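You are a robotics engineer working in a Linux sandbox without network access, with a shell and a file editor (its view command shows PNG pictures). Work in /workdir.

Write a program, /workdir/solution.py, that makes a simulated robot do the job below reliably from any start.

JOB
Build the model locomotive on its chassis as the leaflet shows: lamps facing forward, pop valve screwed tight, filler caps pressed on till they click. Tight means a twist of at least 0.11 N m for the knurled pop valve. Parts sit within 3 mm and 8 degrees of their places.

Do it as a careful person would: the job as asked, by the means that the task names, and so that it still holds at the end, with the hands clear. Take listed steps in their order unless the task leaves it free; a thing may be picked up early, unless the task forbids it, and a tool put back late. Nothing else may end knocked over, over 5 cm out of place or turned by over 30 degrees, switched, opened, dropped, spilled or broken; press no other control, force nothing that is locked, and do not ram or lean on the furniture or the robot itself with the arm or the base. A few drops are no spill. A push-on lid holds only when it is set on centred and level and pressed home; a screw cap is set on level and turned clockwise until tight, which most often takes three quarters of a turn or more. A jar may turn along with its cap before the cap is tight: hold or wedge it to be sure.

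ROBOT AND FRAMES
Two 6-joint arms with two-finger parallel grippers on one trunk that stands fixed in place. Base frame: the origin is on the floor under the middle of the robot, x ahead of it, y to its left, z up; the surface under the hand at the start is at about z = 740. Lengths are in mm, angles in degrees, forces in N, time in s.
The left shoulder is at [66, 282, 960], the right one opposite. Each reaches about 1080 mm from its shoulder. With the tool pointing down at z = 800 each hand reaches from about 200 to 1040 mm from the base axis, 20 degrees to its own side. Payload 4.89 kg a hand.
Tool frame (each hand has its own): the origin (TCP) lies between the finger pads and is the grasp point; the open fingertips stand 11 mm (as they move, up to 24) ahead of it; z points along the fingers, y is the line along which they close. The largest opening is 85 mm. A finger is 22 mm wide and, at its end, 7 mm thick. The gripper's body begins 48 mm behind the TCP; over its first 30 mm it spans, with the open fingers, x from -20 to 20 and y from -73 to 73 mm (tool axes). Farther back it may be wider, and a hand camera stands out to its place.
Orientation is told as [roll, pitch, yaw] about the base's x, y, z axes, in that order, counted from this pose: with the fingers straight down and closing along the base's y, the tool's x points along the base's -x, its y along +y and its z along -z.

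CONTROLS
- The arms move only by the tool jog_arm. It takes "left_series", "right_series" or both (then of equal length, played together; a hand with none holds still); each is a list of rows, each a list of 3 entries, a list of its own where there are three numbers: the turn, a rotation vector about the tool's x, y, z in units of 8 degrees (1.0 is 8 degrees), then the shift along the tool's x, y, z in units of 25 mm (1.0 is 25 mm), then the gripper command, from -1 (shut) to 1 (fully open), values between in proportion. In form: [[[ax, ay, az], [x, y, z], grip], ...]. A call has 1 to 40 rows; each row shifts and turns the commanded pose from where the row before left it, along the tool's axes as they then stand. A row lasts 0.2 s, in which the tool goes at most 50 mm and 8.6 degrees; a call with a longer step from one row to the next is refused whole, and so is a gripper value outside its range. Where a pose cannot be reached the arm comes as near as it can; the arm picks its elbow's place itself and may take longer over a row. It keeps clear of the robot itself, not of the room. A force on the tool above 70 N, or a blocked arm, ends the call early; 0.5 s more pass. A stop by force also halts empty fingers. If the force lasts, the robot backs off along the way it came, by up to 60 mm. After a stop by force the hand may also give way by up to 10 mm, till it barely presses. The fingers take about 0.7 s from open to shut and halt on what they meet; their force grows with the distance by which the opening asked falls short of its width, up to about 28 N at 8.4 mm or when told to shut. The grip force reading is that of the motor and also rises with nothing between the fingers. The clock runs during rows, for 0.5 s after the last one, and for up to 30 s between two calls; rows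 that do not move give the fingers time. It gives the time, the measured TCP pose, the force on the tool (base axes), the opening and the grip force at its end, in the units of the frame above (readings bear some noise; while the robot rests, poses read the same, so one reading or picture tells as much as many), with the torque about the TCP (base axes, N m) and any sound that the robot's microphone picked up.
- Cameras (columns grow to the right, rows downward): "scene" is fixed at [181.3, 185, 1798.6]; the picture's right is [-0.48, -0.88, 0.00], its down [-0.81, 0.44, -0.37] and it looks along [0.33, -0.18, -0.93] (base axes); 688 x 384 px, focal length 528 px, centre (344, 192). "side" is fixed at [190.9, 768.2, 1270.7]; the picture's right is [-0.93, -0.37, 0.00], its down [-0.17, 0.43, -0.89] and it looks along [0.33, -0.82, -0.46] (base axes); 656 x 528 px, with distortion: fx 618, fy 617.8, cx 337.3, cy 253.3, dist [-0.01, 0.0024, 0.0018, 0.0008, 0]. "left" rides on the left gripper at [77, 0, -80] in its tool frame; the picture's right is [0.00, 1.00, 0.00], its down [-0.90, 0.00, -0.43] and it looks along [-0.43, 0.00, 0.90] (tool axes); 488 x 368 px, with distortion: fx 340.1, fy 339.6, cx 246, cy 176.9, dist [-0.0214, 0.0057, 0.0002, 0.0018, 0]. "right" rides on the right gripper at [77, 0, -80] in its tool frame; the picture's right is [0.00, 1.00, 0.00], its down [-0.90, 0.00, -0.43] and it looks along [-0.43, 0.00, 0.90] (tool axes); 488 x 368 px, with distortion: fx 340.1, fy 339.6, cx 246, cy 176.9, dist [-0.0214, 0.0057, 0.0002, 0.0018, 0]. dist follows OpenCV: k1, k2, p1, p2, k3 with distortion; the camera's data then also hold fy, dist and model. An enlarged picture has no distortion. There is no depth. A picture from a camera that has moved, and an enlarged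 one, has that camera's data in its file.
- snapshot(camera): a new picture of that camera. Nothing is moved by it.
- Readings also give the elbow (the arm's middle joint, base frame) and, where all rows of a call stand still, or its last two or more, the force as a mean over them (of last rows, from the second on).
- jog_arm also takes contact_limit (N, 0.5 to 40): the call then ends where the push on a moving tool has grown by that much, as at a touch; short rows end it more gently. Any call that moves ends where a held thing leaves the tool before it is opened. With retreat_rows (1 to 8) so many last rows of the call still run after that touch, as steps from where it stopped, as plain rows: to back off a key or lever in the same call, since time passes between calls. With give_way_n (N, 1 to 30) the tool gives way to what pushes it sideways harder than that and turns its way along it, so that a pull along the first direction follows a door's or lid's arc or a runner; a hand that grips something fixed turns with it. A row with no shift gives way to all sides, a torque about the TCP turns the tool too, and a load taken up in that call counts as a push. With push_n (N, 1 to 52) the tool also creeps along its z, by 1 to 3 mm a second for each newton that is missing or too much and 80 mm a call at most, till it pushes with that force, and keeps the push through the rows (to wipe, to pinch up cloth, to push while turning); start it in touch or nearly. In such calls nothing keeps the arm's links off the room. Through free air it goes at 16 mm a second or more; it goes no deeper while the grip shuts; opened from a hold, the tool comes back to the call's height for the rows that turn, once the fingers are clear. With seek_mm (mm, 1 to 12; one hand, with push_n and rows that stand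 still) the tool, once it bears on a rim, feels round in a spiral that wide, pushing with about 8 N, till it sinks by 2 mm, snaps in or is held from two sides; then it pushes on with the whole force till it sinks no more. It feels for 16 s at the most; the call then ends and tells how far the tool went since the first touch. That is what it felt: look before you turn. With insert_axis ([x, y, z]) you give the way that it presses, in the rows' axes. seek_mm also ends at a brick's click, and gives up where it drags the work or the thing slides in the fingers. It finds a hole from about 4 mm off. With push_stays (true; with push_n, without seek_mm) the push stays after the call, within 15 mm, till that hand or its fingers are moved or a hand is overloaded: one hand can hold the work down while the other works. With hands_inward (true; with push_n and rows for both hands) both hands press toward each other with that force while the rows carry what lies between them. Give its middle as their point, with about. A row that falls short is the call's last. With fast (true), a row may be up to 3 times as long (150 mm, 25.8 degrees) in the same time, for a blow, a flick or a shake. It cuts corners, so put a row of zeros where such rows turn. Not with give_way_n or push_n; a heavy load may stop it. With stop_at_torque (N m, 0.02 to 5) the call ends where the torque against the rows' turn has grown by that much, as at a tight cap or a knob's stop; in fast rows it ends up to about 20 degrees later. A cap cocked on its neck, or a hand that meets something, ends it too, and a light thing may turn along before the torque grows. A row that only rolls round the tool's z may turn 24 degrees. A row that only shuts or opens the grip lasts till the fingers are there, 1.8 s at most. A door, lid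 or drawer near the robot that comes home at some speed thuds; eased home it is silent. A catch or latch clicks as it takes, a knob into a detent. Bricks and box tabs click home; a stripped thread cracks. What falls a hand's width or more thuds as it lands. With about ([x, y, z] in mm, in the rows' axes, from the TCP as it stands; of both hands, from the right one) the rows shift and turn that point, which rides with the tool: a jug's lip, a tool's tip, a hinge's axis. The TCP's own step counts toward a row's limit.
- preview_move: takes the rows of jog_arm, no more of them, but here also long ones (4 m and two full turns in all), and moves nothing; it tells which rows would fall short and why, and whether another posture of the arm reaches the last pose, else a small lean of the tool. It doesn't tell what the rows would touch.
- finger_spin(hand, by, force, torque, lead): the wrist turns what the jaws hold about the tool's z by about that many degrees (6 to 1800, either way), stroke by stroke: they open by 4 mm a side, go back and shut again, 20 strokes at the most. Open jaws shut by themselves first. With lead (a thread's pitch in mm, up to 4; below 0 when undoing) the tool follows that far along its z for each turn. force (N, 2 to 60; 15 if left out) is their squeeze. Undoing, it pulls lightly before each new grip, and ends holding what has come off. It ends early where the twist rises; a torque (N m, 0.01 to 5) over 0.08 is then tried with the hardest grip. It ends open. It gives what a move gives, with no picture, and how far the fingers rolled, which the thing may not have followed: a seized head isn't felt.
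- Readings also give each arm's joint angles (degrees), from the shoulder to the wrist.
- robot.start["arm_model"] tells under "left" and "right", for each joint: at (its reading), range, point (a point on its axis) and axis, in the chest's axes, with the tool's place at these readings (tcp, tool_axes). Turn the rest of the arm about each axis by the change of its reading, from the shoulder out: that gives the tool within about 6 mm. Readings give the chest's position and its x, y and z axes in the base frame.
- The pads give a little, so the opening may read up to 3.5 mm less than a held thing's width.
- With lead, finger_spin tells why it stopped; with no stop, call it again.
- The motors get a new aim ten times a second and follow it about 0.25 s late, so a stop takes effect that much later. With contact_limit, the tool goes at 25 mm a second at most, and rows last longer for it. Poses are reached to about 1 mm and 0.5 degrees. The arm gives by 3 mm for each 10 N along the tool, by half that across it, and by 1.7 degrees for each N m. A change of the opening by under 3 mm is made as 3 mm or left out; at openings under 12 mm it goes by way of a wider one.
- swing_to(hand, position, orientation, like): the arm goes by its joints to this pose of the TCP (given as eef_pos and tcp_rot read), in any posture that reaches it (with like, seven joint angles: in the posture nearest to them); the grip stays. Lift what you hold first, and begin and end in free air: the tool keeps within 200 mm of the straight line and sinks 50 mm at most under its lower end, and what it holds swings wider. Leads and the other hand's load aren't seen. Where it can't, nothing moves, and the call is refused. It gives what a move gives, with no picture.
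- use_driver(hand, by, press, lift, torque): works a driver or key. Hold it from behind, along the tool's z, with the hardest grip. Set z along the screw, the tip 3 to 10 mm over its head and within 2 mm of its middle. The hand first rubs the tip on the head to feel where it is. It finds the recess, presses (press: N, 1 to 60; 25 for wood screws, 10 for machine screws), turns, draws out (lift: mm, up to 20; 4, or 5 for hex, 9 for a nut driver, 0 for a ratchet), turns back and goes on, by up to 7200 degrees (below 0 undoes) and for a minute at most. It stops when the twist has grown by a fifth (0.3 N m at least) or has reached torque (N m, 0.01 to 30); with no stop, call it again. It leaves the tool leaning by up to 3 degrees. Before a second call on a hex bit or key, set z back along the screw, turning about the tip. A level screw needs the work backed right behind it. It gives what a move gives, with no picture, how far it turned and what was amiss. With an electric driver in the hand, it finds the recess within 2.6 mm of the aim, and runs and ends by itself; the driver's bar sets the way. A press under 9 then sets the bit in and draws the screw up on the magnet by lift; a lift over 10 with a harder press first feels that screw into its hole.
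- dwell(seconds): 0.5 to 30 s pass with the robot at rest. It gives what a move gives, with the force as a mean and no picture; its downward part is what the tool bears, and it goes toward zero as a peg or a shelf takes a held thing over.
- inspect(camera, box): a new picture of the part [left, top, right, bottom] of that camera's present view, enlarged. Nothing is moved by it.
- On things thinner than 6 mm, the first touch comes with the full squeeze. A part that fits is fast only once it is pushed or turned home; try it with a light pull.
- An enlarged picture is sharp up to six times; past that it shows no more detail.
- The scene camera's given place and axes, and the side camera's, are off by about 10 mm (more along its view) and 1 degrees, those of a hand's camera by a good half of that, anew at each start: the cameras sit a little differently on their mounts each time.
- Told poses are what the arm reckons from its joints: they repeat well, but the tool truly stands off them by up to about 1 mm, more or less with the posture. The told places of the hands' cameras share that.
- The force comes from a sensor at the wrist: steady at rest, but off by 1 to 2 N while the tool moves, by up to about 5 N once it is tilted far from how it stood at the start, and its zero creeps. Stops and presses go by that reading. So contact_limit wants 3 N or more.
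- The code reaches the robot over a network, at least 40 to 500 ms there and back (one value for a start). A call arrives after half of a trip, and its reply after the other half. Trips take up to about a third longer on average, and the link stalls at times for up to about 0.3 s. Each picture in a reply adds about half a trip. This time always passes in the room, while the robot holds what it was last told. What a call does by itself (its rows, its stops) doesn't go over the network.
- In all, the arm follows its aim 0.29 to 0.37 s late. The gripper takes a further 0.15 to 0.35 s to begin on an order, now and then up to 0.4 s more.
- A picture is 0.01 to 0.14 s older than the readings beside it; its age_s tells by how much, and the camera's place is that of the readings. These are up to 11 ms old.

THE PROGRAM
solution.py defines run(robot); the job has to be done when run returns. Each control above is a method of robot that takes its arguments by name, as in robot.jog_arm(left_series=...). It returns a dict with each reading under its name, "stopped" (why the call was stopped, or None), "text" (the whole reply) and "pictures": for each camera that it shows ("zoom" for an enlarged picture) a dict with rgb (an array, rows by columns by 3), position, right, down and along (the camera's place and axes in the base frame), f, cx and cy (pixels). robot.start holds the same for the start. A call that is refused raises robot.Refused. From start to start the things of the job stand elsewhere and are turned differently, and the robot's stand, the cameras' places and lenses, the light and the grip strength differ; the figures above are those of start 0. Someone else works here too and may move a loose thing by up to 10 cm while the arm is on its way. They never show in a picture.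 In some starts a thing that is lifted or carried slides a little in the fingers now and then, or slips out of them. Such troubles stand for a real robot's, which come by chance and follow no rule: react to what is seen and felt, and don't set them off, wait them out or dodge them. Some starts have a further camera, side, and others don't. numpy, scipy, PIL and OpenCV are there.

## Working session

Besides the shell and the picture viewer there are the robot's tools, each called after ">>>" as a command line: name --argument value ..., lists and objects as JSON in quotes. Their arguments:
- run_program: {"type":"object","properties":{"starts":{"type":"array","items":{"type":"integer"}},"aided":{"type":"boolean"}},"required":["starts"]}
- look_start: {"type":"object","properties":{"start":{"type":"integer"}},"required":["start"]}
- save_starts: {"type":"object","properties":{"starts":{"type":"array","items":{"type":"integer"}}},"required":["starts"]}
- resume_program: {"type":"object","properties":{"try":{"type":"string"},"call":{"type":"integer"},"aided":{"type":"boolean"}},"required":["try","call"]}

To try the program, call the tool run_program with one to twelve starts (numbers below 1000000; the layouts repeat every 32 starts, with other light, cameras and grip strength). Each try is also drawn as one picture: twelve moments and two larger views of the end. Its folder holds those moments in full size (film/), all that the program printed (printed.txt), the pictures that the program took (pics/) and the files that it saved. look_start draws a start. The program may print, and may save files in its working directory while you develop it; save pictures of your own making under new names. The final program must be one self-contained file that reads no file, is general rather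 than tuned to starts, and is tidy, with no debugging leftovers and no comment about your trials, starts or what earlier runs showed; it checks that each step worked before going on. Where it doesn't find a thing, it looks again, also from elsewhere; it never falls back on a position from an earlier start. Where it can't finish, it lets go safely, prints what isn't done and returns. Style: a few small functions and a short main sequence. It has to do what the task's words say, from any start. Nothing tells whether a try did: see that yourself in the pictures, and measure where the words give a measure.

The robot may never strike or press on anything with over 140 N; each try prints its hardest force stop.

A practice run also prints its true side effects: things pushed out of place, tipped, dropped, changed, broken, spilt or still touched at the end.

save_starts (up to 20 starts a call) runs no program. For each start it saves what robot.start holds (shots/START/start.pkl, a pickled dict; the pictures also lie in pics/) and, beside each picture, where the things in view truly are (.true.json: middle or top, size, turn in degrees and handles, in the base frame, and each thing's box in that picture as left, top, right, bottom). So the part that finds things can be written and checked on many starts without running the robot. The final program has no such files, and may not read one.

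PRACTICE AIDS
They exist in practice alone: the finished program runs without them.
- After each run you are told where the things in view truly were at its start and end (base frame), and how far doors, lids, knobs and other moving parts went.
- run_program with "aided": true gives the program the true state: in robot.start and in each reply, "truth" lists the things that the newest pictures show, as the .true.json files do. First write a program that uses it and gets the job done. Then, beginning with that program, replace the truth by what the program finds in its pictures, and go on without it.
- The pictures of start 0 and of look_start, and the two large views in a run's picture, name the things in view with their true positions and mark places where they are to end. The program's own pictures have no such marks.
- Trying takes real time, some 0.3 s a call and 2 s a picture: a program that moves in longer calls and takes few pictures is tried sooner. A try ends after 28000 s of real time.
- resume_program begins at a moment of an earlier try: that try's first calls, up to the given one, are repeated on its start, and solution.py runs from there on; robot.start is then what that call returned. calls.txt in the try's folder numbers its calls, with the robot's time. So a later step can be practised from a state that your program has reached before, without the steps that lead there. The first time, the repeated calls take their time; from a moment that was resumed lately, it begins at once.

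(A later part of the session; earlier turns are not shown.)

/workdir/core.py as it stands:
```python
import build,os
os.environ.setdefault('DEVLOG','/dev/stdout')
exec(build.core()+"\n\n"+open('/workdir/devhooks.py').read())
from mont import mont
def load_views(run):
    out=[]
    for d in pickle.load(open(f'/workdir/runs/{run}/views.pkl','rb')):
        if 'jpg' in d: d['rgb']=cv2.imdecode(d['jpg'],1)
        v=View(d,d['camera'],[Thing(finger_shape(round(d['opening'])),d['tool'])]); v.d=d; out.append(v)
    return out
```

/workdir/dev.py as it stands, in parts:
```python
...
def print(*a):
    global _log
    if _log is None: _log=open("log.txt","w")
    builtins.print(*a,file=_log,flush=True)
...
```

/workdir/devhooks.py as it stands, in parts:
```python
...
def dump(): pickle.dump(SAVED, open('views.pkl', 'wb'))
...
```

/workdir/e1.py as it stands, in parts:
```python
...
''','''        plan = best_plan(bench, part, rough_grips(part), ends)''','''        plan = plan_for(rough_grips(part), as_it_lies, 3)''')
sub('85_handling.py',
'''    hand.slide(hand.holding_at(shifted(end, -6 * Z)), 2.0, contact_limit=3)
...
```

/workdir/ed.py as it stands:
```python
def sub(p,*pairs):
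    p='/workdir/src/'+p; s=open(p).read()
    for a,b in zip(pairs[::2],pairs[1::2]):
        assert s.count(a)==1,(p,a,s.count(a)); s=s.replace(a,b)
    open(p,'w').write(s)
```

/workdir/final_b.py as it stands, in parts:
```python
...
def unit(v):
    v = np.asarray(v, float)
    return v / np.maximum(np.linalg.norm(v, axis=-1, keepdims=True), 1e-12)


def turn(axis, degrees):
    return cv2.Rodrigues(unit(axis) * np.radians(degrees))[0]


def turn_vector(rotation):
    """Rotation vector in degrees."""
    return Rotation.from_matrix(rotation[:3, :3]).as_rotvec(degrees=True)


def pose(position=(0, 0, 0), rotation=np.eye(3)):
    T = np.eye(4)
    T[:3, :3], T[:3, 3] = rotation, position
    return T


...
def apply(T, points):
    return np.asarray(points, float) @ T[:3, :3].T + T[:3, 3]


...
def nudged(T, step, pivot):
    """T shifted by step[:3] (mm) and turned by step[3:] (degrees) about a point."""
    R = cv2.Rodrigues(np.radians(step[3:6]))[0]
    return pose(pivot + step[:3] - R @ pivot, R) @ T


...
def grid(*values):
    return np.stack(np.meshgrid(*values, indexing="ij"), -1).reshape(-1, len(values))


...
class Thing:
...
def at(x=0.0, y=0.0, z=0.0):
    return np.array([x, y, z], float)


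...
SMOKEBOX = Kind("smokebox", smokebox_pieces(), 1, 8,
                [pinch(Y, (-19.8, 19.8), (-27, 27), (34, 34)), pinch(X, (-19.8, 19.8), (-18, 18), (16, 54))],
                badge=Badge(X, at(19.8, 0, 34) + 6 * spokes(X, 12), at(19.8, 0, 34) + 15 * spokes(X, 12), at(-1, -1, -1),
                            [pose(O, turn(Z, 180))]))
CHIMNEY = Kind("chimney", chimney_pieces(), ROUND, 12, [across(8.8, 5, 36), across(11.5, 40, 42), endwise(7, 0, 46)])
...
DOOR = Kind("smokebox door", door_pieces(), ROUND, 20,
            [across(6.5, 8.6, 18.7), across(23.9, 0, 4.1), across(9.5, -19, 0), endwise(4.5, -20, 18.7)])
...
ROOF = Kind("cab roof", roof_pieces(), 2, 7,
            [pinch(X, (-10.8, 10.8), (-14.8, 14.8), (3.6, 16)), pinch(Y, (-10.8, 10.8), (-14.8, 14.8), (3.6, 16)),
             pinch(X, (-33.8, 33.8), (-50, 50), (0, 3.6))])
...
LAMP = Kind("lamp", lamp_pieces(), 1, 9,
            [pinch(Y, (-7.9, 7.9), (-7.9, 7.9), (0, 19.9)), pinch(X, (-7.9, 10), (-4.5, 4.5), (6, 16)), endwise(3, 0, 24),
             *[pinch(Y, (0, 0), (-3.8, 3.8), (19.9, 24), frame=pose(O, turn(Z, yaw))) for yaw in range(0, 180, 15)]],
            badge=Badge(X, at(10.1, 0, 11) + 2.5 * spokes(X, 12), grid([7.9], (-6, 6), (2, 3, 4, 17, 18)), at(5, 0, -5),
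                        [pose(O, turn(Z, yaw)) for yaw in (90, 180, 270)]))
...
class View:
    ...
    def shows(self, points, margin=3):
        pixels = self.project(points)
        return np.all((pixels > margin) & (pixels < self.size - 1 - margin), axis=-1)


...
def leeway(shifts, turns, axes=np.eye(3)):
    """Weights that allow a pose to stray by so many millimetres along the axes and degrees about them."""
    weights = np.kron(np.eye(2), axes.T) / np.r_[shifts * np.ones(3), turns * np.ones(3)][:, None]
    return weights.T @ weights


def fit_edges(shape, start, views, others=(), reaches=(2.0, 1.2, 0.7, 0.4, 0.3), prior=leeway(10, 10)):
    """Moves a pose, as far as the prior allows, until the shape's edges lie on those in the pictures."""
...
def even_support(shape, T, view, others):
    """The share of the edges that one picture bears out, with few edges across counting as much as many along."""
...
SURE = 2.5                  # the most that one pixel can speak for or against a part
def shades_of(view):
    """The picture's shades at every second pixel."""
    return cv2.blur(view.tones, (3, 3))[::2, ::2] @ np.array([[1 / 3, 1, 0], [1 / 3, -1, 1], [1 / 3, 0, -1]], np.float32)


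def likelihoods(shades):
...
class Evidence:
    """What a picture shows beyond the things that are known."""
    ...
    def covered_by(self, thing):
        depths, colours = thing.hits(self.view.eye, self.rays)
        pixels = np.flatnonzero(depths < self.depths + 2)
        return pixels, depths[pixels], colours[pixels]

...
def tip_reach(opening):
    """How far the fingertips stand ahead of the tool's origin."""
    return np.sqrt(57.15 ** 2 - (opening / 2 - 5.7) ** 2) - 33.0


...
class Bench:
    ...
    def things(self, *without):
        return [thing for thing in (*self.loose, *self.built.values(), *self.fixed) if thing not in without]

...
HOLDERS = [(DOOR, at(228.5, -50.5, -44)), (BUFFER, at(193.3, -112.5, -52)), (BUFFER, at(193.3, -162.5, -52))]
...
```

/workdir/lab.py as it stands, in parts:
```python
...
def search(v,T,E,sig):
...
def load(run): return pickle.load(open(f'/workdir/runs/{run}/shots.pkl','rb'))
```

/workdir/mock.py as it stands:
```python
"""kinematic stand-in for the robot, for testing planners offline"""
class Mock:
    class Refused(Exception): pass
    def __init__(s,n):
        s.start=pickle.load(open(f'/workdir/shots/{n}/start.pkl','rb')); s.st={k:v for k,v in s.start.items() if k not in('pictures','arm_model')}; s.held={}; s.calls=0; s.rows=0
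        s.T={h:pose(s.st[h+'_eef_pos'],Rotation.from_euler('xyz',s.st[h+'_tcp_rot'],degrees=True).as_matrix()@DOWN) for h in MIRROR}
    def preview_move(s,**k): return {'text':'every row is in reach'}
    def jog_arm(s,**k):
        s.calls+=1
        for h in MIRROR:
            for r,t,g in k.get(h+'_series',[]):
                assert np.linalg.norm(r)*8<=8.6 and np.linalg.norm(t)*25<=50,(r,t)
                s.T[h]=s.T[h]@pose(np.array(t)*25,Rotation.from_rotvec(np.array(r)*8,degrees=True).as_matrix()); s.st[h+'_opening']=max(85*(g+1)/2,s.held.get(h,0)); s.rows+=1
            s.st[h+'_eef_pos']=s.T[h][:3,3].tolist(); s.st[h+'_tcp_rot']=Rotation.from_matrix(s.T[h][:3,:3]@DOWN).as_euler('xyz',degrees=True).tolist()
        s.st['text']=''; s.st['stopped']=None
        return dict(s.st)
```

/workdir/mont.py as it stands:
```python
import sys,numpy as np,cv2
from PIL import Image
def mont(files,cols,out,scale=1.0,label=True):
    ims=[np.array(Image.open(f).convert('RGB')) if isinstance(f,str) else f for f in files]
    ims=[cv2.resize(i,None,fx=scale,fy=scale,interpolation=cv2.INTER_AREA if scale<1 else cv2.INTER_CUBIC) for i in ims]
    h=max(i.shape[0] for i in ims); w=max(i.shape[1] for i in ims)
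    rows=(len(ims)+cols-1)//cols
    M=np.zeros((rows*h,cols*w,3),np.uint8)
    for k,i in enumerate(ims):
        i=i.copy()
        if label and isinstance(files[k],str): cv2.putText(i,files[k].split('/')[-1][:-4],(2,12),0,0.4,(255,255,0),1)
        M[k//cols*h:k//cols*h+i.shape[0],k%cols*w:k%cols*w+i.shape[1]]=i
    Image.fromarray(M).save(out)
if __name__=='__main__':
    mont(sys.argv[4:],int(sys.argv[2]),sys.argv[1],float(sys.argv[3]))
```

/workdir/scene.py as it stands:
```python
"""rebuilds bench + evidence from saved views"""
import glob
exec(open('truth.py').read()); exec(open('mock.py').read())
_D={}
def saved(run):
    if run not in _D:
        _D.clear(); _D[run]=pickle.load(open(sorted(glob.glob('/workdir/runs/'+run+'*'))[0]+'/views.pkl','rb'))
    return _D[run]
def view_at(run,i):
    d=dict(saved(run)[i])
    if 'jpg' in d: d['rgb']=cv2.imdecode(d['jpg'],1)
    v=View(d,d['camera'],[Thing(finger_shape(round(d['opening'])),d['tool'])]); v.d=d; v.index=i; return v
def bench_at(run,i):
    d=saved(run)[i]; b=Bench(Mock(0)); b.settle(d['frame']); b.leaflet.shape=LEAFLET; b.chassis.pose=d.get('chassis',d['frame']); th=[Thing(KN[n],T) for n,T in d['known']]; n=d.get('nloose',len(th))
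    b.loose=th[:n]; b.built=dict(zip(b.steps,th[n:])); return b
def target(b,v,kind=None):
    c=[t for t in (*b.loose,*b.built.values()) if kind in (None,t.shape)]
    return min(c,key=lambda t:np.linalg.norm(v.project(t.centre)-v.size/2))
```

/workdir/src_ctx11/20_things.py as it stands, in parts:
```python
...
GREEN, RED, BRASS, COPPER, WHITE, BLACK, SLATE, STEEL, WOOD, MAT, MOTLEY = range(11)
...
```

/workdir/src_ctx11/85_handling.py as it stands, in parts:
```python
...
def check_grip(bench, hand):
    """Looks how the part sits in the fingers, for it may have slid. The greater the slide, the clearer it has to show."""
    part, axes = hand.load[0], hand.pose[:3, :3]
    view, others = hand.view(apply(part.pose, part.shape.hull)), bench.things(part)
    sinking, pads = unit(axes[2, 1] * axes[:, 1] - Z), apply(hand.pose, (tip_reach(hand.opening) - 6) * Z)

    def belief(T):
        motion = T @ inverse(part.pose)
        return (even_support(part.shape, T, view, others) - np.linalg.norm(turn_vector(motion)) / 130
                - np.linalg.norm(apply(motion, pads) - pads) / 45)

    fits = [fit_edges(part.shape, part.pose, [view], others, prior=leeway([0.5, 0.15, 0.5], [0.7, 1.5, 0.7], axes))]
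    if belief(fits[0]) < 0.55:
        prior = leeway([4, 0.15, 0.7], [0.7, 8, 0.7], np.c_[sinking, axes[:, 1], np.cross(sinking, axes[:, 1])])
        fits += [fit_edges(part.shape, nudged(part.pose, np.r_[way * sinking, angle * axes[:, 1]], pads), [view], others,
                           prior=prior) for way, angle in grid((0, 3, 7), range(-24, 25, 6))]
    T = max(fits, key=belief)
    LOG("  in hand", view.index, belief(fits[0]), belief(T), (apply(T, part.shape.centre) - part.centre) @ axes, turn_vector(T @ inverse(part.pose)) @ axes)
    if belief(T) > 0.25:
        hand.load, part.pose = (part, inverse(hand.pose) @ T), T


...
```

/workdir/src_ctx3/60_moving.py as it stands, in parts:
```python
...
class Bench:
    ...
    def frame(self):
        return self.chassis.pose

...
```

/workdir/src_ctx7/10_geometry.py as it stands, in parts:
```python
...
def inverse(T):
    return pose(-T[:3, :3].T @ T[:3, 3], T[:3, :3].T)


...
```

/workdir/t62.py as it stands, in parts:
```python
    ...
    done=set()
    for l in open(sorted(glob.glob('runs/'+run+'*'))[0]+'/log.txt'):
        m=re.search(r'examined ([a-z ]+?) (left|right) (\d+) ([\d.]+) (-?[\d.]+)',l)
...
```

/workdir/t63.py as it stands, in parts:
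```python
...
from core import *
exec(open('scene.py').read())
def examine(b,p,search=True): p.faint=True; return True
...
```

View /workdir/v/a.png

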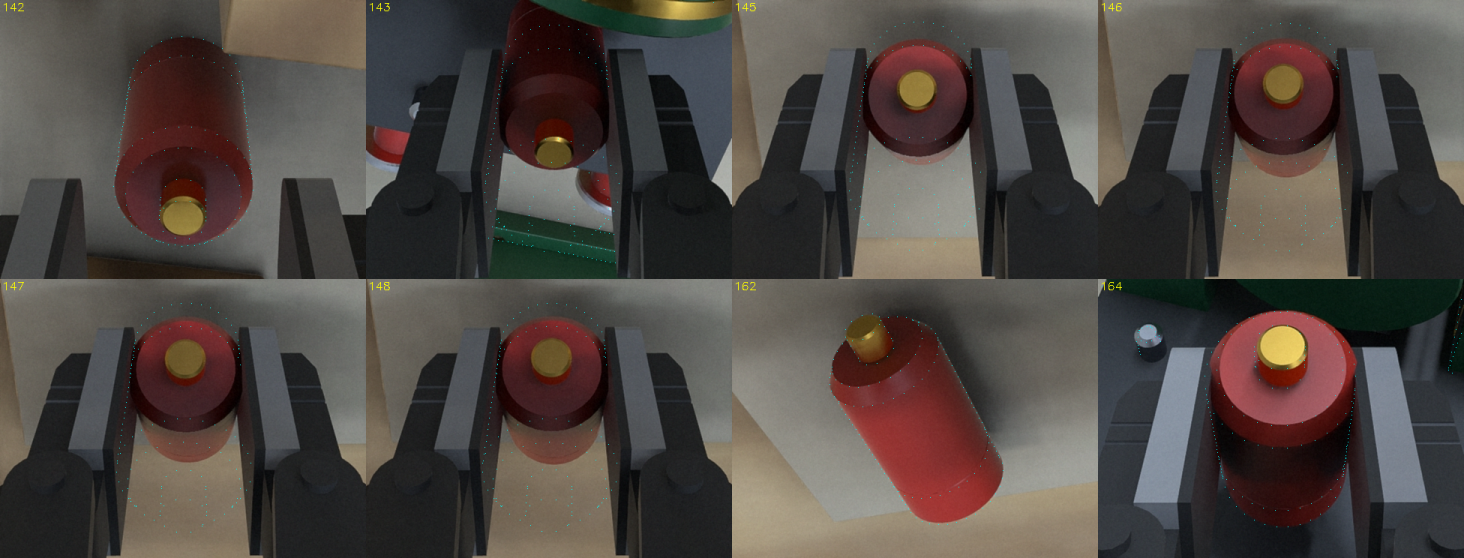

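```bash
cd /workdir; export OMP_NUM_THREADS=1 OPENBLAS_NUM_THREADS=1 DEVLOG=/tmp/x.log; cat > t64.py <<'E'
import sys,re
from core import *
exec(open('scene.py').read())
for run in sys.argv[1:]:
    run=os.path.basename(run)
    if not os.path.exists('runs/'+run+'/views.pkl'): continue
    L=open('runs/'+run+'/log.txt').read().splitlines()
    for n,l in enumerate(L):
        m=re.search(r'in hand (\d+) (-?[\d.]+) (-?[\d.]+)',l)
        if not m or float(m[3])>0.47: continue
        i=int(m[1]); v=view_at(run,i); b=bench_at(run,i); d=v.d
        part=min((t for t in b.loose if t.shape.name==d['held']),key=lambda t:np.linalg.norm(t.centre-d['tool'][:3,3]))
        axes=d['tool'][:3,:3]; others=b.things(part); sinking=unit(axes[2,1]*axes[:,1]-Z); pads=apply(d['tool'],(tip_reach(d['opening'])-6)*Z)
        prior=leeway([4,0.15,0.7],[0.7,8,0.7],np.c_[sinking,axes[:,1],np.cross(sinking,axes[:,1])])
        def rate(T):
            mo=T@inverse(part.pose); return even_support(part.shape,T,v,others),np.linalg.norm(turn_vector(mo)),np.linalg.norm(apply(mo,pads)-pads)
        R=np.array([rate(fit_edges(part.shape,nudged(part.pose,np.r_[way*sinking,a*axes[:,1]],pads),[v],others,prior=prior)) for way,a in grid((0,3,7,11,15),range(-24,25,6))])
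        old=R[:27]; o=old[np.argmax(old[:,0]-old[:,1]/130-old[:,2]/45)]
        bel=R[:,0]-R[:,1]/130-np.minimum(R[:,2],8)/45; w=R[np.argmax(bel)]
        nxt=next((re.sub(r'.*(touch|SETBACK)',r'\1',x)[:50] for x in L[n+1:n+7] if 'touch [' in x or 'SETBACK' in x),'')
        if abs(w[2]-o[2])>1.5 and bel.max()>max(0.25,float(m[3])): print(run,i,d['held'],m[2],m[3],'old',o.round(2),'new',w.round(2),'%.2f'%bel.max(),nxt,flush=True)
E
(timeout 570 python3 t64.py runs/03[0-2]* runs/029* > /tmp/a.txt 2>&1 &); timeout 570 python3 t64.py runs/03[4-9]* runs/028* runs/027*  > /tmp/b.txt 2>&1; sleep 20; cat /tmp/a.txt /tmp/b.txt; pgrep -f t64
```

```text
039_start31 143 gas tank 0.32 0.32 old [0.36 4.   1.3 ] new [ 0.82  0.36 18.53] 0.64 touch [-0.02  0.14 18.65 -0.26 -0.05  0.02] F [ 0.
028_start75 148 cab front 0.44 0.44 old [ 0.59 12.83  0.62] new [ 0.66  0.3  11.39] 0.48 touch [-0.42 -1.87 24.31 -1.52 -0.    0.1 ] F [-0.
```

```bash
cd /workdir; python3 - <<'E'
from ed import sub
sub('85_handling.py',
"                - np.linalg.norm(apply(motion, pads) - pads) / 45)","                - min(np.linalg.norm(apply(motion, pads) - pads), 8) / 45)",
"grid((0, 3, 7), range(-24, 25, 6))]","grid((0, 3, 7, 11, 15), range(-24, 25, 6))]")
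E
python3 build.py dev
```

```text
2481 lines
```

>>> run_program --starts '[63,53,54,57,60,62]'

```text
start 63: the program ran to its end; ended at 2512 s after 1175 calls; force stops 0; side effects: none; picture: runs/040_start63/film.png
truly, at the start (base frame, mm): side tank middle [369.0, 313.0, 767.0], turned 95.0 degrees; side tank middle [418.0, 123.0, 767.0], turned 140.0 degrees; green boiler middle [593.0, 232.0, 785.0], turned -90.0 degrees; black smokebox middle [416.0, -133.0, 786.0], turned -45.0 degrees; smokebox door middle [480.0, -258.0, 777.0], turned -90.0 degrees; copper capped chimney middle [347.0, -433.0, 763.0], turned -161.0 degrees; brass dome middle [564.0, -276.0, 764.0], turned 163.0 degrees; red gas tank middle [498.0, -209.0, 771.0], turned 149.0 degrees; cab front middle [483.0, 192.0, 797.0], turned -90.0 degrees; coal bunker middle [483.0, 277.0, 797.0], turned -90.0 degrees; cab roof middle [423.0, -338.0, 765.0], turned -90.0 degrees; front buffer middle [412.0, -256.0, 756.0], turned 161.0 degrees; white head lamp middle [315.0, -5.0, 748.0], turned -102.0 degrees; front buffer middle [347.0, -156.0, 756.0], turned -33.0 degrees; white head lamp middle [356.0, 32.0, 761.0], turned 150.0 degrees; tank filler cap middle [435.0, 52.0, 755.0], turned -90.0 degrees
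truly, at the end (base frame, mm): side tank middle [491.0, -30.0, 839.0], turned -90.0 degrees; side tank middle [569.0, -30.0, 839.0], turned -90.0 degrees; green boiler middle [530.0, -35.0, 857.0], turned -89.0 degrees; black smokebox middle [530.0, -111.0, 858.0], turned -90.0 degrees; smokebox door middle [480.0, -259.0, 777.0], turned -90.0 degrees; copper capped chimney middle [530.0, -111.0, 906.0], turned -126.0 degrees; brass dome middle [531.0, -58.0, 895.0], turned -109.0 degrees; red gas tank middle [498.0, -209.0, 771.0], turned 149.0 degrees; cab front middle [483.0, 192.0, 797.0], turned -90.0 degrees; coal bunker middle [483.0, 277.0, 797.0], turned -90.0 degrees; cab roof middle [423.0, -338.0, 765.0], turned -90.0 degrees; front buffer middle [412.0, -258.0, 757.0], turned 165.0 degrees; white head lamp middle [315.0, -5.0, 748.0], turned -102.0 degrees; front buffer middle [347.0, -156.0, 755.0], turned -35.0 degrees; white head lamp middle [356.0, 31.0, 761.0], turned 150.0 degrees; tank filler cap middle [491.0, -30.0, 858.0], turned -125.0 degrees
Setback: the filler cap is no longer where it was.
Stopped: no smokebox door was found.
Not done: smokebox door, gas tank, coal bunker, cab front, cab roof, buffer, buffer, lamp, lamp.

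start 53: the program ran to its end; ended at 1529 s after 787 calls; force stops 0; side effects: none; picture: runs/040_start53/film.png
truly, at the start (base frame, mm): side tank middle [469.0, 325.0, 767.0], turned 178.0 degrees; side tank middle [401.0, 137.0, 767.0], turned -55.0 degrees; green boiler middle [596.0, 407.0, 776.0], turned -42.0 degrees; black smokebox middle [630.0, -233.0, 786.0], turned -90.0 degrees; smokebox door middle [530.0, -258.0, 777.0], turned -90.0 degrees; copper capped chimney middle [464.0, -434.0, 752.0], turned -177.0 degrees; brass dome middle [373.0, -309.0, 759.0], turned -155.0 degrees; red gas tank middle [443.0, -47.0, 771.0], turned -78.0 degrees; cab front middle [533.0, 192.0, 797.0], turned -90.0 degrees; coal bunker middle [533.0, 277.0, 797.0], turned -90.0 degrees; cab roof middle [638.0, -418.0, 754.0], turned 35.0 degrees; front buffer middle [532.0, -205.0, 756.0], turned 7.0 degrees; white head lamp middle [433.0, -160.0, 761.0], turned -124.0 degrees; front buffer middle [376.0, -173.0, 751.0], turned -39.0 degrees; white head lamp middle [423.0, -3.0, 761.0], turned -173.0 degrees; tank filler cap middle [485.0, 52.0, 755.0], turned -90.0 degrees
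truly, at the end (base frame, mm): side tank middle [541.0, -30.0, 839.0], turned 90.0 degrees; side tank middle [619.0, -29.0, 839.0], turned 90.0 degrees; green boiler middle [580.0, -34.0, 857.0], turned -90.0 degrees; black smokebox middle [580.0, -110.0, 858.0], turned -90.0 degrees; smokebox door middle [580.0, -131.0, 854.0], turned -90.0 degrees; copper capped chimney middle [580.0, -111.0, 906.0], turned -108.0 degrees; brass dome middle [580.0, -56.0, 895.0], turned -143.0 degrees; red gas tank middle [580.0, 53.0, 843.0], turned -13.0 degrees; cab front middle [580.0, 30.0, 869.0], turned -89.0 degrees; coal bunker middle [580.0, 82.0, 869.0], turned -90.0 degrees; cab roof middle [581.0, 53.0, 919.0], turned 90.0 degrees; front buffer middle [612.0, -152.0, 807.0], turned -91.0 degrees; white head lamp middle [621.0, -142.0, 833.0], turned -90.0 degrees; front buffer middle [548.0, -152.0, 807.0], turned -90.0 degrees; white head lamp middle [539.0, -142.0, 833.0], turned -90.0 degrees; tank filler cap middle [619.0, -29.0, 858.0], turned -45.0 degrees
The locomotive is built.

start 54: the program ran to its end; ended at 1548 s after 887 calls; force stops 0; side effects: none; picture: runs/040_start54/film.png
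truly, at the start (base frame, mm): side tank middle [522.0, 365.0, 763.0], turned -101.0 degrees; side tank middle [408.0, 177.0, 767.0], turned 171.0 degrees; green boiler middle [638.0, 283.0, 785.0], turned -86.0 degrees; black smokebox middle [630.0, -233.0, 786.0], turned -90.0 degrees; smokebox door middle [565.0, -194.0, 768.0], turned 155.0 degrees; copper capped chimney middle [465.0, -337.0, 772.0], turned 158.0 degrees; brass dome middle [696.0, -323.0, 755.0], turned -104.0 degrees; red gas tank middle [454.0, 22.0, 771.0], turned 22.0 degrees; cab front middle [533.0, 192.0, 797.0], turned -90.0 degrees; coal bunker middle [533.0, 277.0, 797.0], turned -90.0 degrees; cab roof middle [464.0, -420.0, 754.0], turned 1.0 degrees; front buffer middle [417.0, -257.0, 756.0], turned -20.0 degrees; white head lamp middle [457.0, 120.0, 761.0], turned 53.0 degrees; front buffer middle [374.0, -107.0, 747.0], turned -114.0 degrees; white head lamp middle [392.0, 102.0, 761.0], turned 110.0 degrees; tank filler cap middle [529.0, 134.0, 755.0], turned -6.0 degrees
truly, at the end (base frame, mm): side tank middle [541.0, -30.0, 839.0], turned 90.0 degrees; side tank middle [619.0, -30.0, 839.0], turned -90.0 degrees; green boiler middle [580.0, -35.0, 857.0], turned -89.0 degrees; black smokebox middle [580.0, -111.0, 858.0], turned -90.0 degrees; smokebox door middle [580.0, -131.0, 855.0], turned -90.0 degrees; copper capped chimney middle [580.0, -111.0, 906.0], turned 175.0 degrees; brass dome middle [580.0, -57.0, 895.0], turned -161.0 degrees; red gas tank middle [580.0, 53.0, 843.0], turned -161.0 degrees; cab front middle [580.0, 30.0, 869.0], turned -90.0 degrees; coal bunker middle [580.0, 81.0, 869.0], turned -90.0 degrees; cab roof middle [580.0, 53.0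, 919.0], turned 90.0 degrees; front buffer middle [612.0, -153.0, 807.0], turned -92.0 degrees; white head lamp middle [621.0, -142.0, 833.0], turned -90.0 degrees; front buffer middle [548.0, -152.0, 807.0], turned -90.0 degrees; white head lamp middle [539.0, -142.0, 833.0], turned -90.0 degrees; tank filler cap middle [541.0, -30.0, 858.0], turned -92.0 degrees
The locomotive is built.

start 57: the program ran to its end; ended at 1678 s after 898 calls; force stops 0; side effects: none; picture: runs/040_start57/film.png
truly, at the start (base frame, mm): side tank middle [391.0, 287.0, 752.0], turned 5.0 degrees; side tank middle [353.0, 22.0, 767.0], turned -1.0 degrees; green boiler middle [548.0, 114.0, 785.0], turned 104.0 degrees; black smokebox middle [541.0, -359.0, 786.0], turned -72.0 degrees; smokebox door middle [430.0, -358.0, 777.0], turned -90.0 degrees; copper capped chimney middle [552.0, -533.0, 752.0], turned -177.0 degrees; brass dome middle [477.0, -551.0, 755.0], turned -175.0 degrees; red gas tank middle [292.0, -26.0, 771.0], turned -91.0 degrees; cab front middle [433.0, 92.0, 797.0], turned -90.0 degrees; coal bunker middle [433.0, 177.0, 797.0], turned -90.0 degrees; cab roof middle [327.0, -518.0, 754.0], turned -127.0 degrees; front buffer middle [274.0, -335.0, 751.0], turned 156.0 degrees; white head lamp middle [365.0, -231.0, 761.0], turned 19.0 degrees; front buffer middle [412.0, -302.0, 757.0], turned -157.0 degrees; white head lamp middle [368.0, -352.0, 761.0], turned -47.0 degrees; tank filler cap middle [385.0, -48.0, 755.0], turned -90.0 degrees
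truly, at the end (base frame, mm): side tank middle [441.0, -130.0, 839.0], turned -90.0 degrees; side tank middle [519.0, -130.0, 839.0], turned -90.0 degrees; green boiler middle [480.0, -135.0, 857.0], turned -90.0 degrees; black smokebox middle [480.0, -210.0, 858.0], turned -90.0 degrees; smokebox door middle [480.0, -231.0, 855.0], turned -90.0 degrees; copper capped chimney middle [480.0, -210.0, 906.0], turned 89.0 degrees; brass dome middle [481.0, -157.0, 895.0], turned 117.0 degrees; red gas tank middle [480.0, -46.0, 843.0], turned 17.0 degrees; cab front middle [480.0, -70.0, 869.0], turned -90.0 degrees; coal bunker middle [480.0, -19.0, 869.0], turned -90.0 degrees; cab roof middle [480.0, -48.0, 919.0], turned -90.0 degrees; front buffer middle [448.0, -252.0, 807.0], turned -90.0 degrees; white head lamp middle [521.0, -242.0, 833.0], turned -90.0 degrees; front buffer middle [512.0, -252.0, 807.0], turned -90.0 degrees; white head lamp middle [439.0, -242.0, 833.0], turned -90.0 degrees; tank filler cap middle [519.0, -130.0, 858.0], turned 103.0 degrees
Setback: the filler cap is no longer where it was.
The locomotive is built.

start 60: the program ran to its end; ended at 1665 s after 826 calls; force stops 0; side effects: none; picture: runs/040_start60/film.png
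truly, at the start (base frame, mm): side tank middle [476.0, 370.0, 763.0], turned -76.0 degrees; side tank middle [459.0, 127.0, 767.0], turned -12.0 degrees; green boiler middle [646.0, 302.0, 785.0], turned -88.0 degrees; black smokebox middle [627.0, -212.0, 786.0], turned 13.0 degrees; smokebox door middle [530.0, -258.0, 777.0], turned -90.0 degrees; copper capped chimney middle [707.0, -315.0, 763.0], turned 116.0 degrees; brass dome middle [561.0, -318.0, 764.0], turned -85.0 degrees; red gas tank middle [458.0, -180.0, 771.0], turned -104.0 degrees; cab front middle [533.0, 192.0, 797.0], turned -90.0 degrees; coal bunker middle [533.0, 277.0, 797.0], turned -90.0 degrees; cab roof middle [426.0, -426.0, 754.0], turned 121.0 degrees; front buffer middle [404.0, -262.0, 757.0], turned 125.0 degrees; white head lamp middle [397.0, 36.0, 761.0], turned 60.0 degrees; front buffer middle [403.0, -55.0, 756.0], turned -174.0 degrees; white head lamp middle [437.0, 24.0, 761.0], turned -69.0 degrees; tank filler cap middle [485.0, 52.0, 755.0], turned -90.0 degrees
truly, at the end (base frame, mm): side tank middle [542.0, -30.0, 839.0], turned -90.0 degrees; side tank middle [620.0, -30.0, 839.0], turned -90.0 degrees; green boiler middle [581.0, -35.0, 857.0], turned -89.0 degrees; black smokebox middle [581.0, -111.0, 858.0], turned -90.0 degrees; smokebox door middle [581.0, -131.0, 855.0], turned -90.0 degrees; copper capped chimney middle [581.0, -111.0, 906.0], turned 83.0 degrees; brass dome middle [581.0, -57.0, 895.0], turned 75.0 degrees; red gas tank middle [581.0, 53.0, 843.0], turned -105.0 degrees; cab front middle [581.0, 30.0, 869.0], turned -90.0 degrees; coal bunker middle [581.0, 81.0, 869.0], turned -90.0 degrees; cab roof middle [581.0, 53.0,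 919.0], turned -90.0 degrees; front buffer middle [549.0, -152.0, 807.0], turned -90.0 degrees; white head lamp middle [539.0, -142.0, 833.0], turned -91.0 degrees; front buffer middle [612.0, -152.0, 807.0], turned -90.0 degrees; white head lamp middle [622.0, -142.0, 833.0], turned -90.0 degrees; tank filler cap middle [542.0, -30.0, 858.0], turned -52.0 degrees
The locomotive is built.

start 62: the program ran to its end; ended at 1925 s after 989 calls; force stops 0; side effects: none; picture: runs/040_start62/film.png
truly, at the start (base frame, mm): side tank middle [354.0, 286.0, 767.0], turned -89.0 degrees; side tank middle [409.0, 125.0, 767.0], turned 125.0 degrees; green boiler middle [449.0, 405.0, 776.0], turned 153.0 degrees; black smokebox middle [600.0, -218.0, 786.0], turned -123.0 degrees; smokebox door middle [322.0, -164.0, 760.0], turned -120.0 degrees; copper capped chimney middle [507.0, -270.0, 772.0], turned -42.0 degrees; brass dome middle [617.0, -429.0, 755.0], turned 79.0 degrees; red gas tank middle [310.0, -241.0, 751.0], turned -91.0 degrees; cab front middle [483.0, 192.0, 797.0], turned -90.0 degrees; coal bunker middle [483.0, 277.0, 797.0], turned -90.0 degrees; cab roof middle [408.0, -404.0, 757.0], turned -159.0 degrees; front buffer middle [634.0, -37.0, 755.0], turned -49.0 degrees; white head lamp middle [563.0, 137.0, 761.0], turned 65.0 degrees; front buffer middle [613.0, 50.0, 756.0], turned -2.0 degrees; white head lamp middle [354.0, -61.0, 761.0], turned -155.0 degrees; tank filler cap middle [477.0, 140.0, 755.0], turned 117.0 degrees
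truly, at the end (base frame, mm): side tank middle [492.0, -30.0, 839.0], turned -90.0 degrees; side tank middle [569.0, -30.0, 839.0], turned 90.0 degrees; green boiler middle [530.0, -35.0, 857.0], turned -89.0 degrees; black smokebox middle [530.0, -111.0, 858.0], turned -90.0 degrees; smokebox door middle [530.0, -132.0, 854.0], turned -90.0 degrees; copper capped chimney middle [531.0, -111.0, 906.0], turned 123.0 degrees; brass dome middle [531.0, -57.0, 895.0], turned -80.0 degrees; red gas tank middle [530.0, 53.0, 843.0], turned -79.0 degrees; cab front middle [531.0, 30.0, 869.0], turned 90.0 degrees; coal bunker middle [530.0, 80.0, 869.0], turned -90.0 degrees; cab roof middle [530.0, 52.0, 919.0], turned 90.0 degrees; front buffer middle [563.0, -153.0, 807.0], turned -89.0 degrees; white head lamp middle [489.0, -142.0, 833.0], turned -91.0 degrees; front buffer middle [499.0, -153.0, 807.0], turned -89.0 degrees; white head lamp middle [572.0, -142.0, 833.0], turned -90.0 degrees; tank filler cap middle [492.0, -30.0, 858.0], turned -87.0 degrees
Setback: the side tank has left the fingers.
Setback: the boiler has left the fingers.
The locomotive is built.
```

```bash
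cd /workdir; grep -n "smokebox door\|calibration" runs/040_start63/log.txt | cut -c1-140 | head -44
```

```text
8:[  43   44 #20] calibration right [  0.68  -3.51  11.    -0.09   0.22   0.09  -1.19   2.92 -10.1   -0.07  -0.33] 0.42 [528.51 -30.29 821.6
15:[  81   95 #40] calibration left [ 1.64  0.79  7.2  -0.08 -0.25 -0.08  2.4  -0.92 -7.1   0.03  0.01] 0.39 [529.83 -31.01 821.24  -0.     
23:[ 199  164 #90]   survey 0.66 smokebox door 0.2 0.9 [ 297.  -85.  -62.    8.   -9. -118.]
38:[ 294  164 #90]   survey 0.55 smokebox door 0.14 0.92 [ 309.  -83.  -53.   -3.   -9. -121.]
50:[ 329  164 #90]   survey 0.45 smokebox door 0.5 -0.03 [228. -50. -44.   2.  93.  -3.]
60:[ 346  164 #90]   survey 0 smokebox door 0.5 -0.03 [228. -50. -44.   8.  93.   3.]
61:[ 348  164 #90]   survey 0 smokebox door 0.14 -0.37 [  15.   39.   21.  -74.  -19. -130.]
62:[ 350  164 #90]   survey 0 smokebox door 0.27 -0.78 [-226.  -56.   22.  -23.  -57.    8.]
63:[ 351  164 #90]   survey 0 smokebox door 0.34 -0.69 [-310.  -12.    5.   29.  -86.  -29.]
75:[ 477  314 #163]   survey 0.66 smokebox door 0.18 0.83 [307. -95. -51.   7. -31.  -2.]
89:[ 534  314 #163]   survey 0.55 smokebox door 0.16 0.88 [298. -90. -56.  14. -12. -44.]
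100:[ 558  314 #163]   survey 0.45 smokebox door 0.5 -0.04 [229. -52. -44.  11.  91.   7.]
103:[ 564  314 #163]   survey 0 smokebox door 0.5 -0.02 [228. -51. -44. -83.  66. -81.]
104:[ 565  314 #163]   survey 0 smokebox door 0.32 -0.8 [-297.  -31.   -6.  -90.    1. -148.]
105:[ 566  314 #163]   survey 0 smokebox door 0.21 -0.82 [-250. -100.    9.    3. -127.   -7.]
106:[ 567  314 #163]   survey 0 smokebox door 0.29 -0.91 [-236.  -19.   20.   80.  -65.   13.]
115:[ 643  433 #222]   survey 0.66 smokebox door 0.18 0.75 [ 301. -118.  -50.   33.  -10.  164.]
130:[ 683  433 #222]   survey 0.55 smokebox door 0.17 0.83 [301. -84. -52. -21. -18. -23.]
142:[ 713  433 #222]   survey 0.45 smokebox door 0.54 -0.19 [229. -51. -45.  -0.  91.   0.]
149:[ 725  433 #222]   survey 0 smokebox door 0.54 -0.19 [229. -51. -45.  -0.  91.   0.]
150:[ 726  433 #222]   survey 0 smokebox door 0.31 -0.92 [-294.  -42.    3. -103.    2. -144.]
151:[ 727  433 #222]   survey 0 smokebox door 0.25 -0.44 [ 391. -186.  -20.  -17.  -79.   23.]
152:[ 729  433 #222]   survey 0 smokebox door 0.27 -0.47 [ 189. -129.  -26. -101.    9. -140.]
329:[1400 1468 #649] ===== smokebox door
334:[1456 1531 #699]   survey 0.66 smokebox door 0.15 0.79 [299. -87. -50.  -0.  -9. 109.]
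341:[1471 1531 #699]   survey 0.55 smokebox door 0.48 -0.05 [229. -51. -45.  67.  69.  64.]
348:[1484 1531 #699]   survey 0.45 smokebox door 0.48 -0.05 [229. -50. -44.  69.  68.  67.]
351:[1490 1531 #699]   survey 0 smokebox door 0.48 -0.05 [229. -50. -44.  26.  86.  22.]
352:[1491 1531 #699]   survey 0 smokebox door 0.49 -0.85 [ 85.  -2. 124. 150.  19.  84.]
353:[1493 1531 #699]   survey 0 smokebox door 0.21 -0.44 [-100.   50.   17.   58.  -31.   99.]
354:[1495 1531 #699]   survey 0 smokebox door 0.29 -0.91 [-313.  -71.   -2. -146.  -71.  -74.]
362:[1586 1679 #770]   survey 0.66 smokebox door 0.2 0.79 [300. -96. -50.  20. -33. 161.]
369:[1604 1679 #770]   survey 0.55 smokebox door 0.17 0.86 [ 296. -123.  -53.    6.  -29.   26.]
377:[1621 1679 #770]   survey 0.45 smokebox door 0.5 -0.15 [228. -50. -43.   2.  91.  -2.]
380:[1627 1679 #770]   survey 0 smokebox door 0.5 -0.15 [228. -50. -43.   2.  91.  -2.]
381:[1628 1679 #770]   survey 0 smokebox door 0.38 -0.79 [-302.  -69.    6.  -95.   13. -141.]
382:[1629 1679 #770]   survey 0 smokebox door 0.36 -0.81 [-308.  -28.   -4.  -25. -111.  -10.]
383:[1631 1679 #770]   survey 0 smokebox door 0.25 -0.7 [-238.  -71.   -6.    3. -121.  -36.]
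391:[1708 1812 #840]   survey 0.66 smokebox door 0.26 0.84 [ 319. -105.  -51.  -17.   13.   77.]
398:[1719 1812 #840]   survey 0.55 smokebox door 0.19 0.86 [ 305. -118.  -55.    4.   -1.   60.]
404:[1727 1812 #840]   survey 0.45 smokebox door 0.55 -0.17 [ 229.  -50.  -44. -127.   10. -122.]
409:[1735 1812 #840]   survey 0 smokebox door 0.55 -0.16 [229. -50. -45. -10.  92. -12.]
410:[1737 1812 #840]   survey 0 smokebox door 0.3 -0.84 [-312.  -44.    2.  103.   -3.  140.]
411:[1738 1812 #840]   survey 0 smokebox door 0.33 -0.94 [ 90.   5.  81. 109.  -2. 142.]
```

```bash
cd /workdir; export OMP_NUM_THREADS=1 OPENBLAS_NUM_THREADS=1 DEVLOG=/tmp/x.log; sed -n 17,68p runs/040_start63/log.txt | grep -v "door" | cut -c19-110 | awk '{$1=$1};1'; grep "examined" runs/040_start63/log.txt | cut -c19-75 | awk '{$1=$1};1' | grep -v "tank\|cap" | head -20; cat > t65.py <<'E'
from core import *
exec(open('scene.py').read())
run='040_start63'; D=saved(run); b=bench_at(run,44); ims=[]
c=apply(b.frame,at(260,-65,-50))
for i in range(12,44):
    v=view_at(run,i)
    if v.shows(c,60): ims.append(v.rgb.copy()); print(i,v.d['cast'])
mont(ims[:3],3,'v/a.png',1.0)
E
python3 t65.py
```

```text
survey 0.66 boiler 0.6 0.85 [-262. 65. -71. -1. 0. -1.]
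survey 0.66 coal bunker 0.59 0.79 [-307. -43. -73. 0. -0. 0.]
survey 0.66 cab front 0.53 0.84 [-222. -43. -69. -2. 2. -180.]
survey 0.66 cab roof 0.51 0.88 [ 307. -109. -64. 5. 1. 0.]
survey 0.66 side tank 0.66 0.95 [-154. -111. -72. -0. 0. -130.]
survey 0.66 smokebox 0.59 0.67 [ 103. -113. -72. 0. -1. 44.]
survey 0.66 gas tank 0.49 0.8 [180. -33. -72. -1. 0. 160.]
survey 0.66 dome 0.47 0.86 [245. 33. -71. -1. 1. 124.]
survey 0.66 chimney 0.27 0.52 [ 89. -106. -37. 151. -20. 74.]
survey 0.66 pop valve 0.37 0.94 [ 241. 31. -71. -8. -0. -109.]
survey 0.66 buffer 0.39 0.61 [ 233. -50. -54. -15. 11. -138.]
survey 0.66 lamp 0.58 0.3 [ -24. -203. -73. 87. -11. -11.]
survey 0.66 filler cap 0.36 0.96 [ 240. 32. -71. 1. -6. -105.]
survey 0.55 boiler 0.6 0.85 [-262. 65. -71. -1. 0. -1.]
survey 0.55 coal bunker 0.59 0.79 [-307. -43. -73. 0. -0. -0.]
survey 0.55 cab front 0.54 0.84 [-223. -44. -69. -2. 1. -180.]
survey 0.55 cab roof 0.54 0.87 [ 307. -109. -64. -2. -2. -0.]
survey 0.55 side tank 0.66 0.95 [-154. -111. -72. -0. 0. -130.]
survey 0.55 side tank 0.67 0.96 [-344. -158. -73. -0. -0. -177.]
survey 0.55 smokebox 0.55 0.66 [ 101. -115. -72. -1. 1. 45.]
survey 0.55 gas tank 0.49 0.8 [180. -33. -72. -1. -0. 43.]
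survey 0.55 dome 0.47 0.86 [246. 32. -71. -7. 8. 123.]
survey 0.55 chimney 0.28 0.56 [ 87. -103. -26. 161. -51. 52.]
survey 0.55 pop valve 0.38 0.95 [ 241. 31. -70. -7. 1. -109.]
survey 0.55 buffer 0.39 0.59 [ 233. -49. -54. -16. 12. -137.]
survey 0.55 lamp 0.58 0.3 [ -24. -203. -73. 87. -12. -9.]
survey 0.55 lamp 0.54 0.26 [ -62. -171. -72. 2. 2. -122.]
survey 0.55 filler cap 0.36 0.95 [240. 32. -71. -10. -3. 74.]
survey 0.45 cab front 0.54 0.84 [-223. -44. -69. -2. 1. -180.]
survey 0.45 cab roof 0.53 0.87 [ 307. -109. -64. -3. -2. -0.]
survey 0.45 smokebox 0.55 0.66 [ 101. -115. -72. -1. 1. 45.]
survey 0.45 gas tank 0.49 0.79 [180. -32. -72. -0. -1. 45.]
survey 0.45 dome 0.47 0.86 [245. 33. -71. -1. 0. 124.]
survey 0.45 chimney 0.75 0.1 [ 404. -185. -79. 1. -2. -40.]
survey 0.45 pop valve 0.64 0.86 [ 51. -76. -61. 33. -88. 32.]
survey 0.45 buffer 0.55 0.5 [ 126. -182. -65. -72. -38. -103.]
survey 0.45 buffer 0.51 0.52 [ 224. -120. -63. 51. -68. 61.]
survey 0.45 lamp 0.54 0.26 [ -61. -171. -72. 2. 2. -122.]
survey 0.45 filler cap 0.67 0.79 [-52. -95. -71. 4. -6. 165.]
survey 0.45 filler cap 0.65 0.79 [-83. -93. -72. 2. -2. 165.]
examined cab front left 45 0.71 0.72 0.0 [-0.1 1.7 -2.9 0.7 1.6 -0.2]
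examined gas tank right 47 0.8 0.96 0.0 [ -1.4 0.5 -0.4 0.7 -0.8 127.6]
examined dome right 49 0.78 0.97 0.0 [ -1.1 -0.1 -0.2 -1.1 -1.2 130.2]
leaflet [ 2. 121. -79. -32.6 -0. 0. ]
survey 0.66 boiler 0.64 0.8 [-263. 65. -70. 1. 1. -1.]
examined cab front left 45 0.71 0.72 0.0 [-0.1 1.7 -2.9
examined dome right 49 0.78 0.97 0.0 [ -1.1 -0.1 -0.2
examined dome right 83 0.72 0.97 0.0 [ 0.7 1.3 -0.4 -0.
examined cab front left 117 0.73 0.71 0.0 [ 0.4 1.4 -0.
examined cab roof right 119 0.64 0.77 0.0 [-0.8 0.1 -1.
examined dome right 123 0.77 0.97 0.0 [-0.4 -0.2 -0.2 2
examined boiler left 172 0.77 0.89 0.0 [ 0.6 0.4 0.1 -
examined boiler left 177 0.75 0.8 0.0 [-0.3 0.3 0.2 0
examined smokebox left 179 0.69 0.62 1.0 [-1.9 -1.4 0.8
examined smokebox right 184 0.67 0.29 1.0 [-1.1 0. -0.
examined chimney right 186 0.78 -0.1 0.0 [ 0.4 1.8 -
examined chimney right 191 0.7 0.32 0.0 [ 0.5 0.4 -0.2
examined dome right 193 0.76 0.97 0.0 [ 0.1 0.2 -0. 0
examined dome right 198 0.9 0.73 0.0 [ 0.1 0.2 -0.2 0.
examined pop valve right 200 0.79 0.96 0.0 [ 1.3 0.3 0
examined pop valve right 204 0.75 0.97 0.0 [ 0.8 -0.1
examined pop valve right 209 0.78 0.52 0.0 [ 0. 0.3 -1
examined pop valve right 212 0.84 0.51 0.0 [ 0.6 0.1 -1
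examined cab front left 246 0.74 0.89 0.0 [ 0.4 -0.8 1.
examined buffer right 250 0.71 0.54 0.0 [ -1.4 -0.5
29 [4.86 0.05 0.04]
37 [4.86 0.05 0.04]
42 [4.86 0.05 0.04]
```

View /workdir/v/a.png

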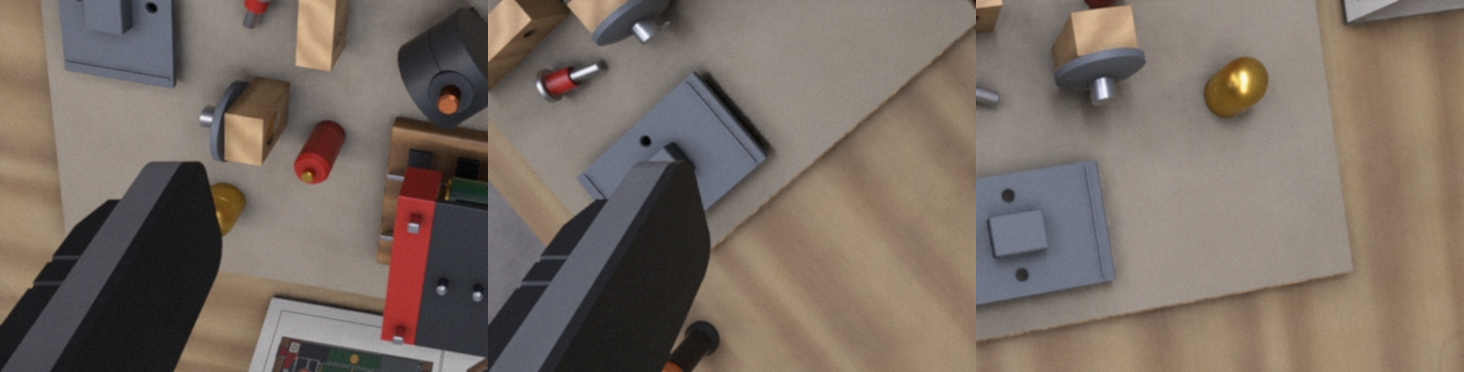

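```bash
cd /workdir; export OMP_NUM_THREADS=1 OPENBLAS_NUM_THREADS=1 DEVLOG=/tmp/x.log; grep -n "def door_pieces" -A5 src/20_things.py; cat > t66.py <<'E'
"""shades of the parts' pixels, by how the face is turned"""
import sys
from core import *
exec(open('scene.py').read())
out={}
for run in sys.argv[2:]:
    run=os.path.basename(run)
    if not os.path.exists('runs/'+run+'/views.pkl'): continue
    D=saved(run); idx=[i for i,d in enumerate(D[:60]) if d['by']=='overlook'][:32]
    b=bench_at(run,idx[-1]+1)
    if not any(t.shape is DOOR for t in b.loose) and '63' in run: b.loose.append(Thing(DOOR,b.frame@pose(HOLDERS[0][1],turn(Y,90))))
    for i in idx:
        v=view_at(run,i); th=[t for t in b.loose if t.shape in (DOOR,SMOKEBOX,CHIMNEY,ROOF,LAMP) and v.shows(t.centre,20)]
        if not th: continue
        e=Evidence(v,b.things(),v.d['cast']); sh=shades_of(v).reshape(-1,3)-e.cast
        for t in th:
            px,_,col=e.covered_by(t)
            for c in (SLATE,BLACK,WHITE):
                m=np.zeros(e.rows*e.columns,np.uint8); m[px[col==c]]=1; p=np.flatnonzero(cv2.erode(m.reshape(e.rows,e.columns),np.ones((3,3))))
                if len(p): out.setdefault((t.shape.name+('^' if t.shape is DOOR and abs(t.pose[2,2])<0.15 else ''),c),{}).setdefault(run,[]).append(sh[p])
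pickle.dump(out,open(sys.argv[1],'wb'))
E
(timeout 570 python3 t66.py /tmp/s1.pkl runs/040* runs/039* runs/036* > /tmp/a.txt 2>&1 &); timeout 570 python3 t66.py /tmp/s2.pkl runs/03[245]*  > /tmp/b.txt 2>&1; sleep 15; cat /tmp/a.txt /tmp/b.txt; cat > t67.py <<'E'
from core import *
A={}
for f in ('/tmp/s1.pkl','/tmp/s2.pkl'):
    for k,v in pickle.load(open(f,'rb')).items(): A.setdefault(k,{}).update({r:np.vstack(x) for r,x in v.items()})
def gain(s,c):
    l=likelihoods(s); return np.maximum(l[c]-np.maximum(l[MAT],l[MOTLEY]-SURE),-SURE).mean()/SURE
for (n,c),v in A.items():
    s=np.vstack([x[::max(len(x)//300,1)] for x in v.values()]); g=np.sort([gain(x,c) for x in v.values()])
    print(n,c,len(v),'gain',g[:4].round(2),np.median(g).round(2))
    for lo,hi in ((-3,-1.1),(-1.1,-0.8),(-0.8,-0.5),(-0.5,-0.2),(-0.2,1)):
        x=s[(s[:,0]>lo)&(s[:,0]<=hi)]
        if len(x)>0.04*len(s): print('    %.2f'%(len(x)/len(s)),np.median(x,0).round(3).tolist(),x.std(0).round(3).tolist(),'%.2f'%gain(x,c))
E
python3 t67.py | sed 's/\([0-9]\.[0-9][0-9][0-9]\)[0-9]*/\1/g'
```

```text
65:def door_pieces():
66-    return (turned(BRASS, O, Z, (-20, 8.5), (-19, 9.5), (0, 9.5)) + turned(SLATE, O, Z, (0, 23.9), (4.1, 23.9))
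67-            + turned(SLATE, O, Z, (4.1, 23.9), (7.2, 15), (8.6, 6.5), smooth=True)
68-            + turned(STEEL, O, Z, (8.6, 6.5), (18.7, 6.5)))
69-
70-
lamp 4 32 gain [0.19 0.26 0.3  0.33] 0.49
    0.17 [-0.341, -0.001, 0.005] [0.083, 0.017, 0.03] -0.72
    0.79 [0.379, -0.043, -0.066] [0.218, 0.016, 0.023] 0.81
cab roof 6 29 gain [0.29 0.77 0.77 0.77] 0.88
    0.05 [-0.606, -0.079, -0.142] [0.084, 0.022, 0.028] 0.35
    0.27 [-0.243, -0.081, -0.145] [0.074, 0.008, 0.01] 0.84
    0.66 [-0.14, -0.086, -0.146] [0.057, 0.007, 0.011] 0.93
smokebox 5 32 gain [0.56 0.59 0.6  0.6 ] 0.72
    0.06 [-1.213, -0.015, -0.043] [0.204, 0.021, 0.029] 0.90
    0.45 [-0.904, -0.027, -0.063] [0.084, 0.025, 0.043] 0.65
    0.34 [-0.702, -0.059, -0.114] [0.085, 0.026, 0.041] 0.75
    0.15 [-0.383, -0.066, -0.131] [0.077, 0.023, 0.026] 0.81
smokebox door^ 6 9 gain [-0.18 -0.17 -0.15 -0.14] -0.12
    0.10 [-0.904, -0.03, -0.087] [0.081, 0.027, 0.034] -0.91
    0.45 [-0.602, -0.052, -0.087] [0.08, 0.022, 0.027] -0.44
    0.28 [-0.399, -0.073, -0.127] [0.095, 0.02, 0.029] 0.34
    0.14 [-0.106, -0.086, -0.147] [0.058, 0.023, 0.028] 0.81
chimney 5 29 gain [-0.73 -0.43 -0.4  -0.13] 0.15
    0.42 [-1.188, 0.035, -0.007] [0.216, 0.162, 0.056] 0.10
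    0.50 [-1.001, -0.007, -0.034] [0.077, 0.061, 0.052] 0.37
    0.06 [-0.724, -0.044, -0.102] [0.082, 0.092, 0.087] 0.31
smokebox door 6 21 gain [0.1  0.38 0.44 0.45] 0.65
    0.15 [-0.589, -0.066, -0.123] [0.079, 0.017, 0.021] 0.01
    0.64 [-0.307, -0.083, -0.144] [0.083, 0.009, 0.013] 0.75
    0.17 [-0.16, -0.085, -0.15] [0.04, 0.006, 0.01] 0.95
```

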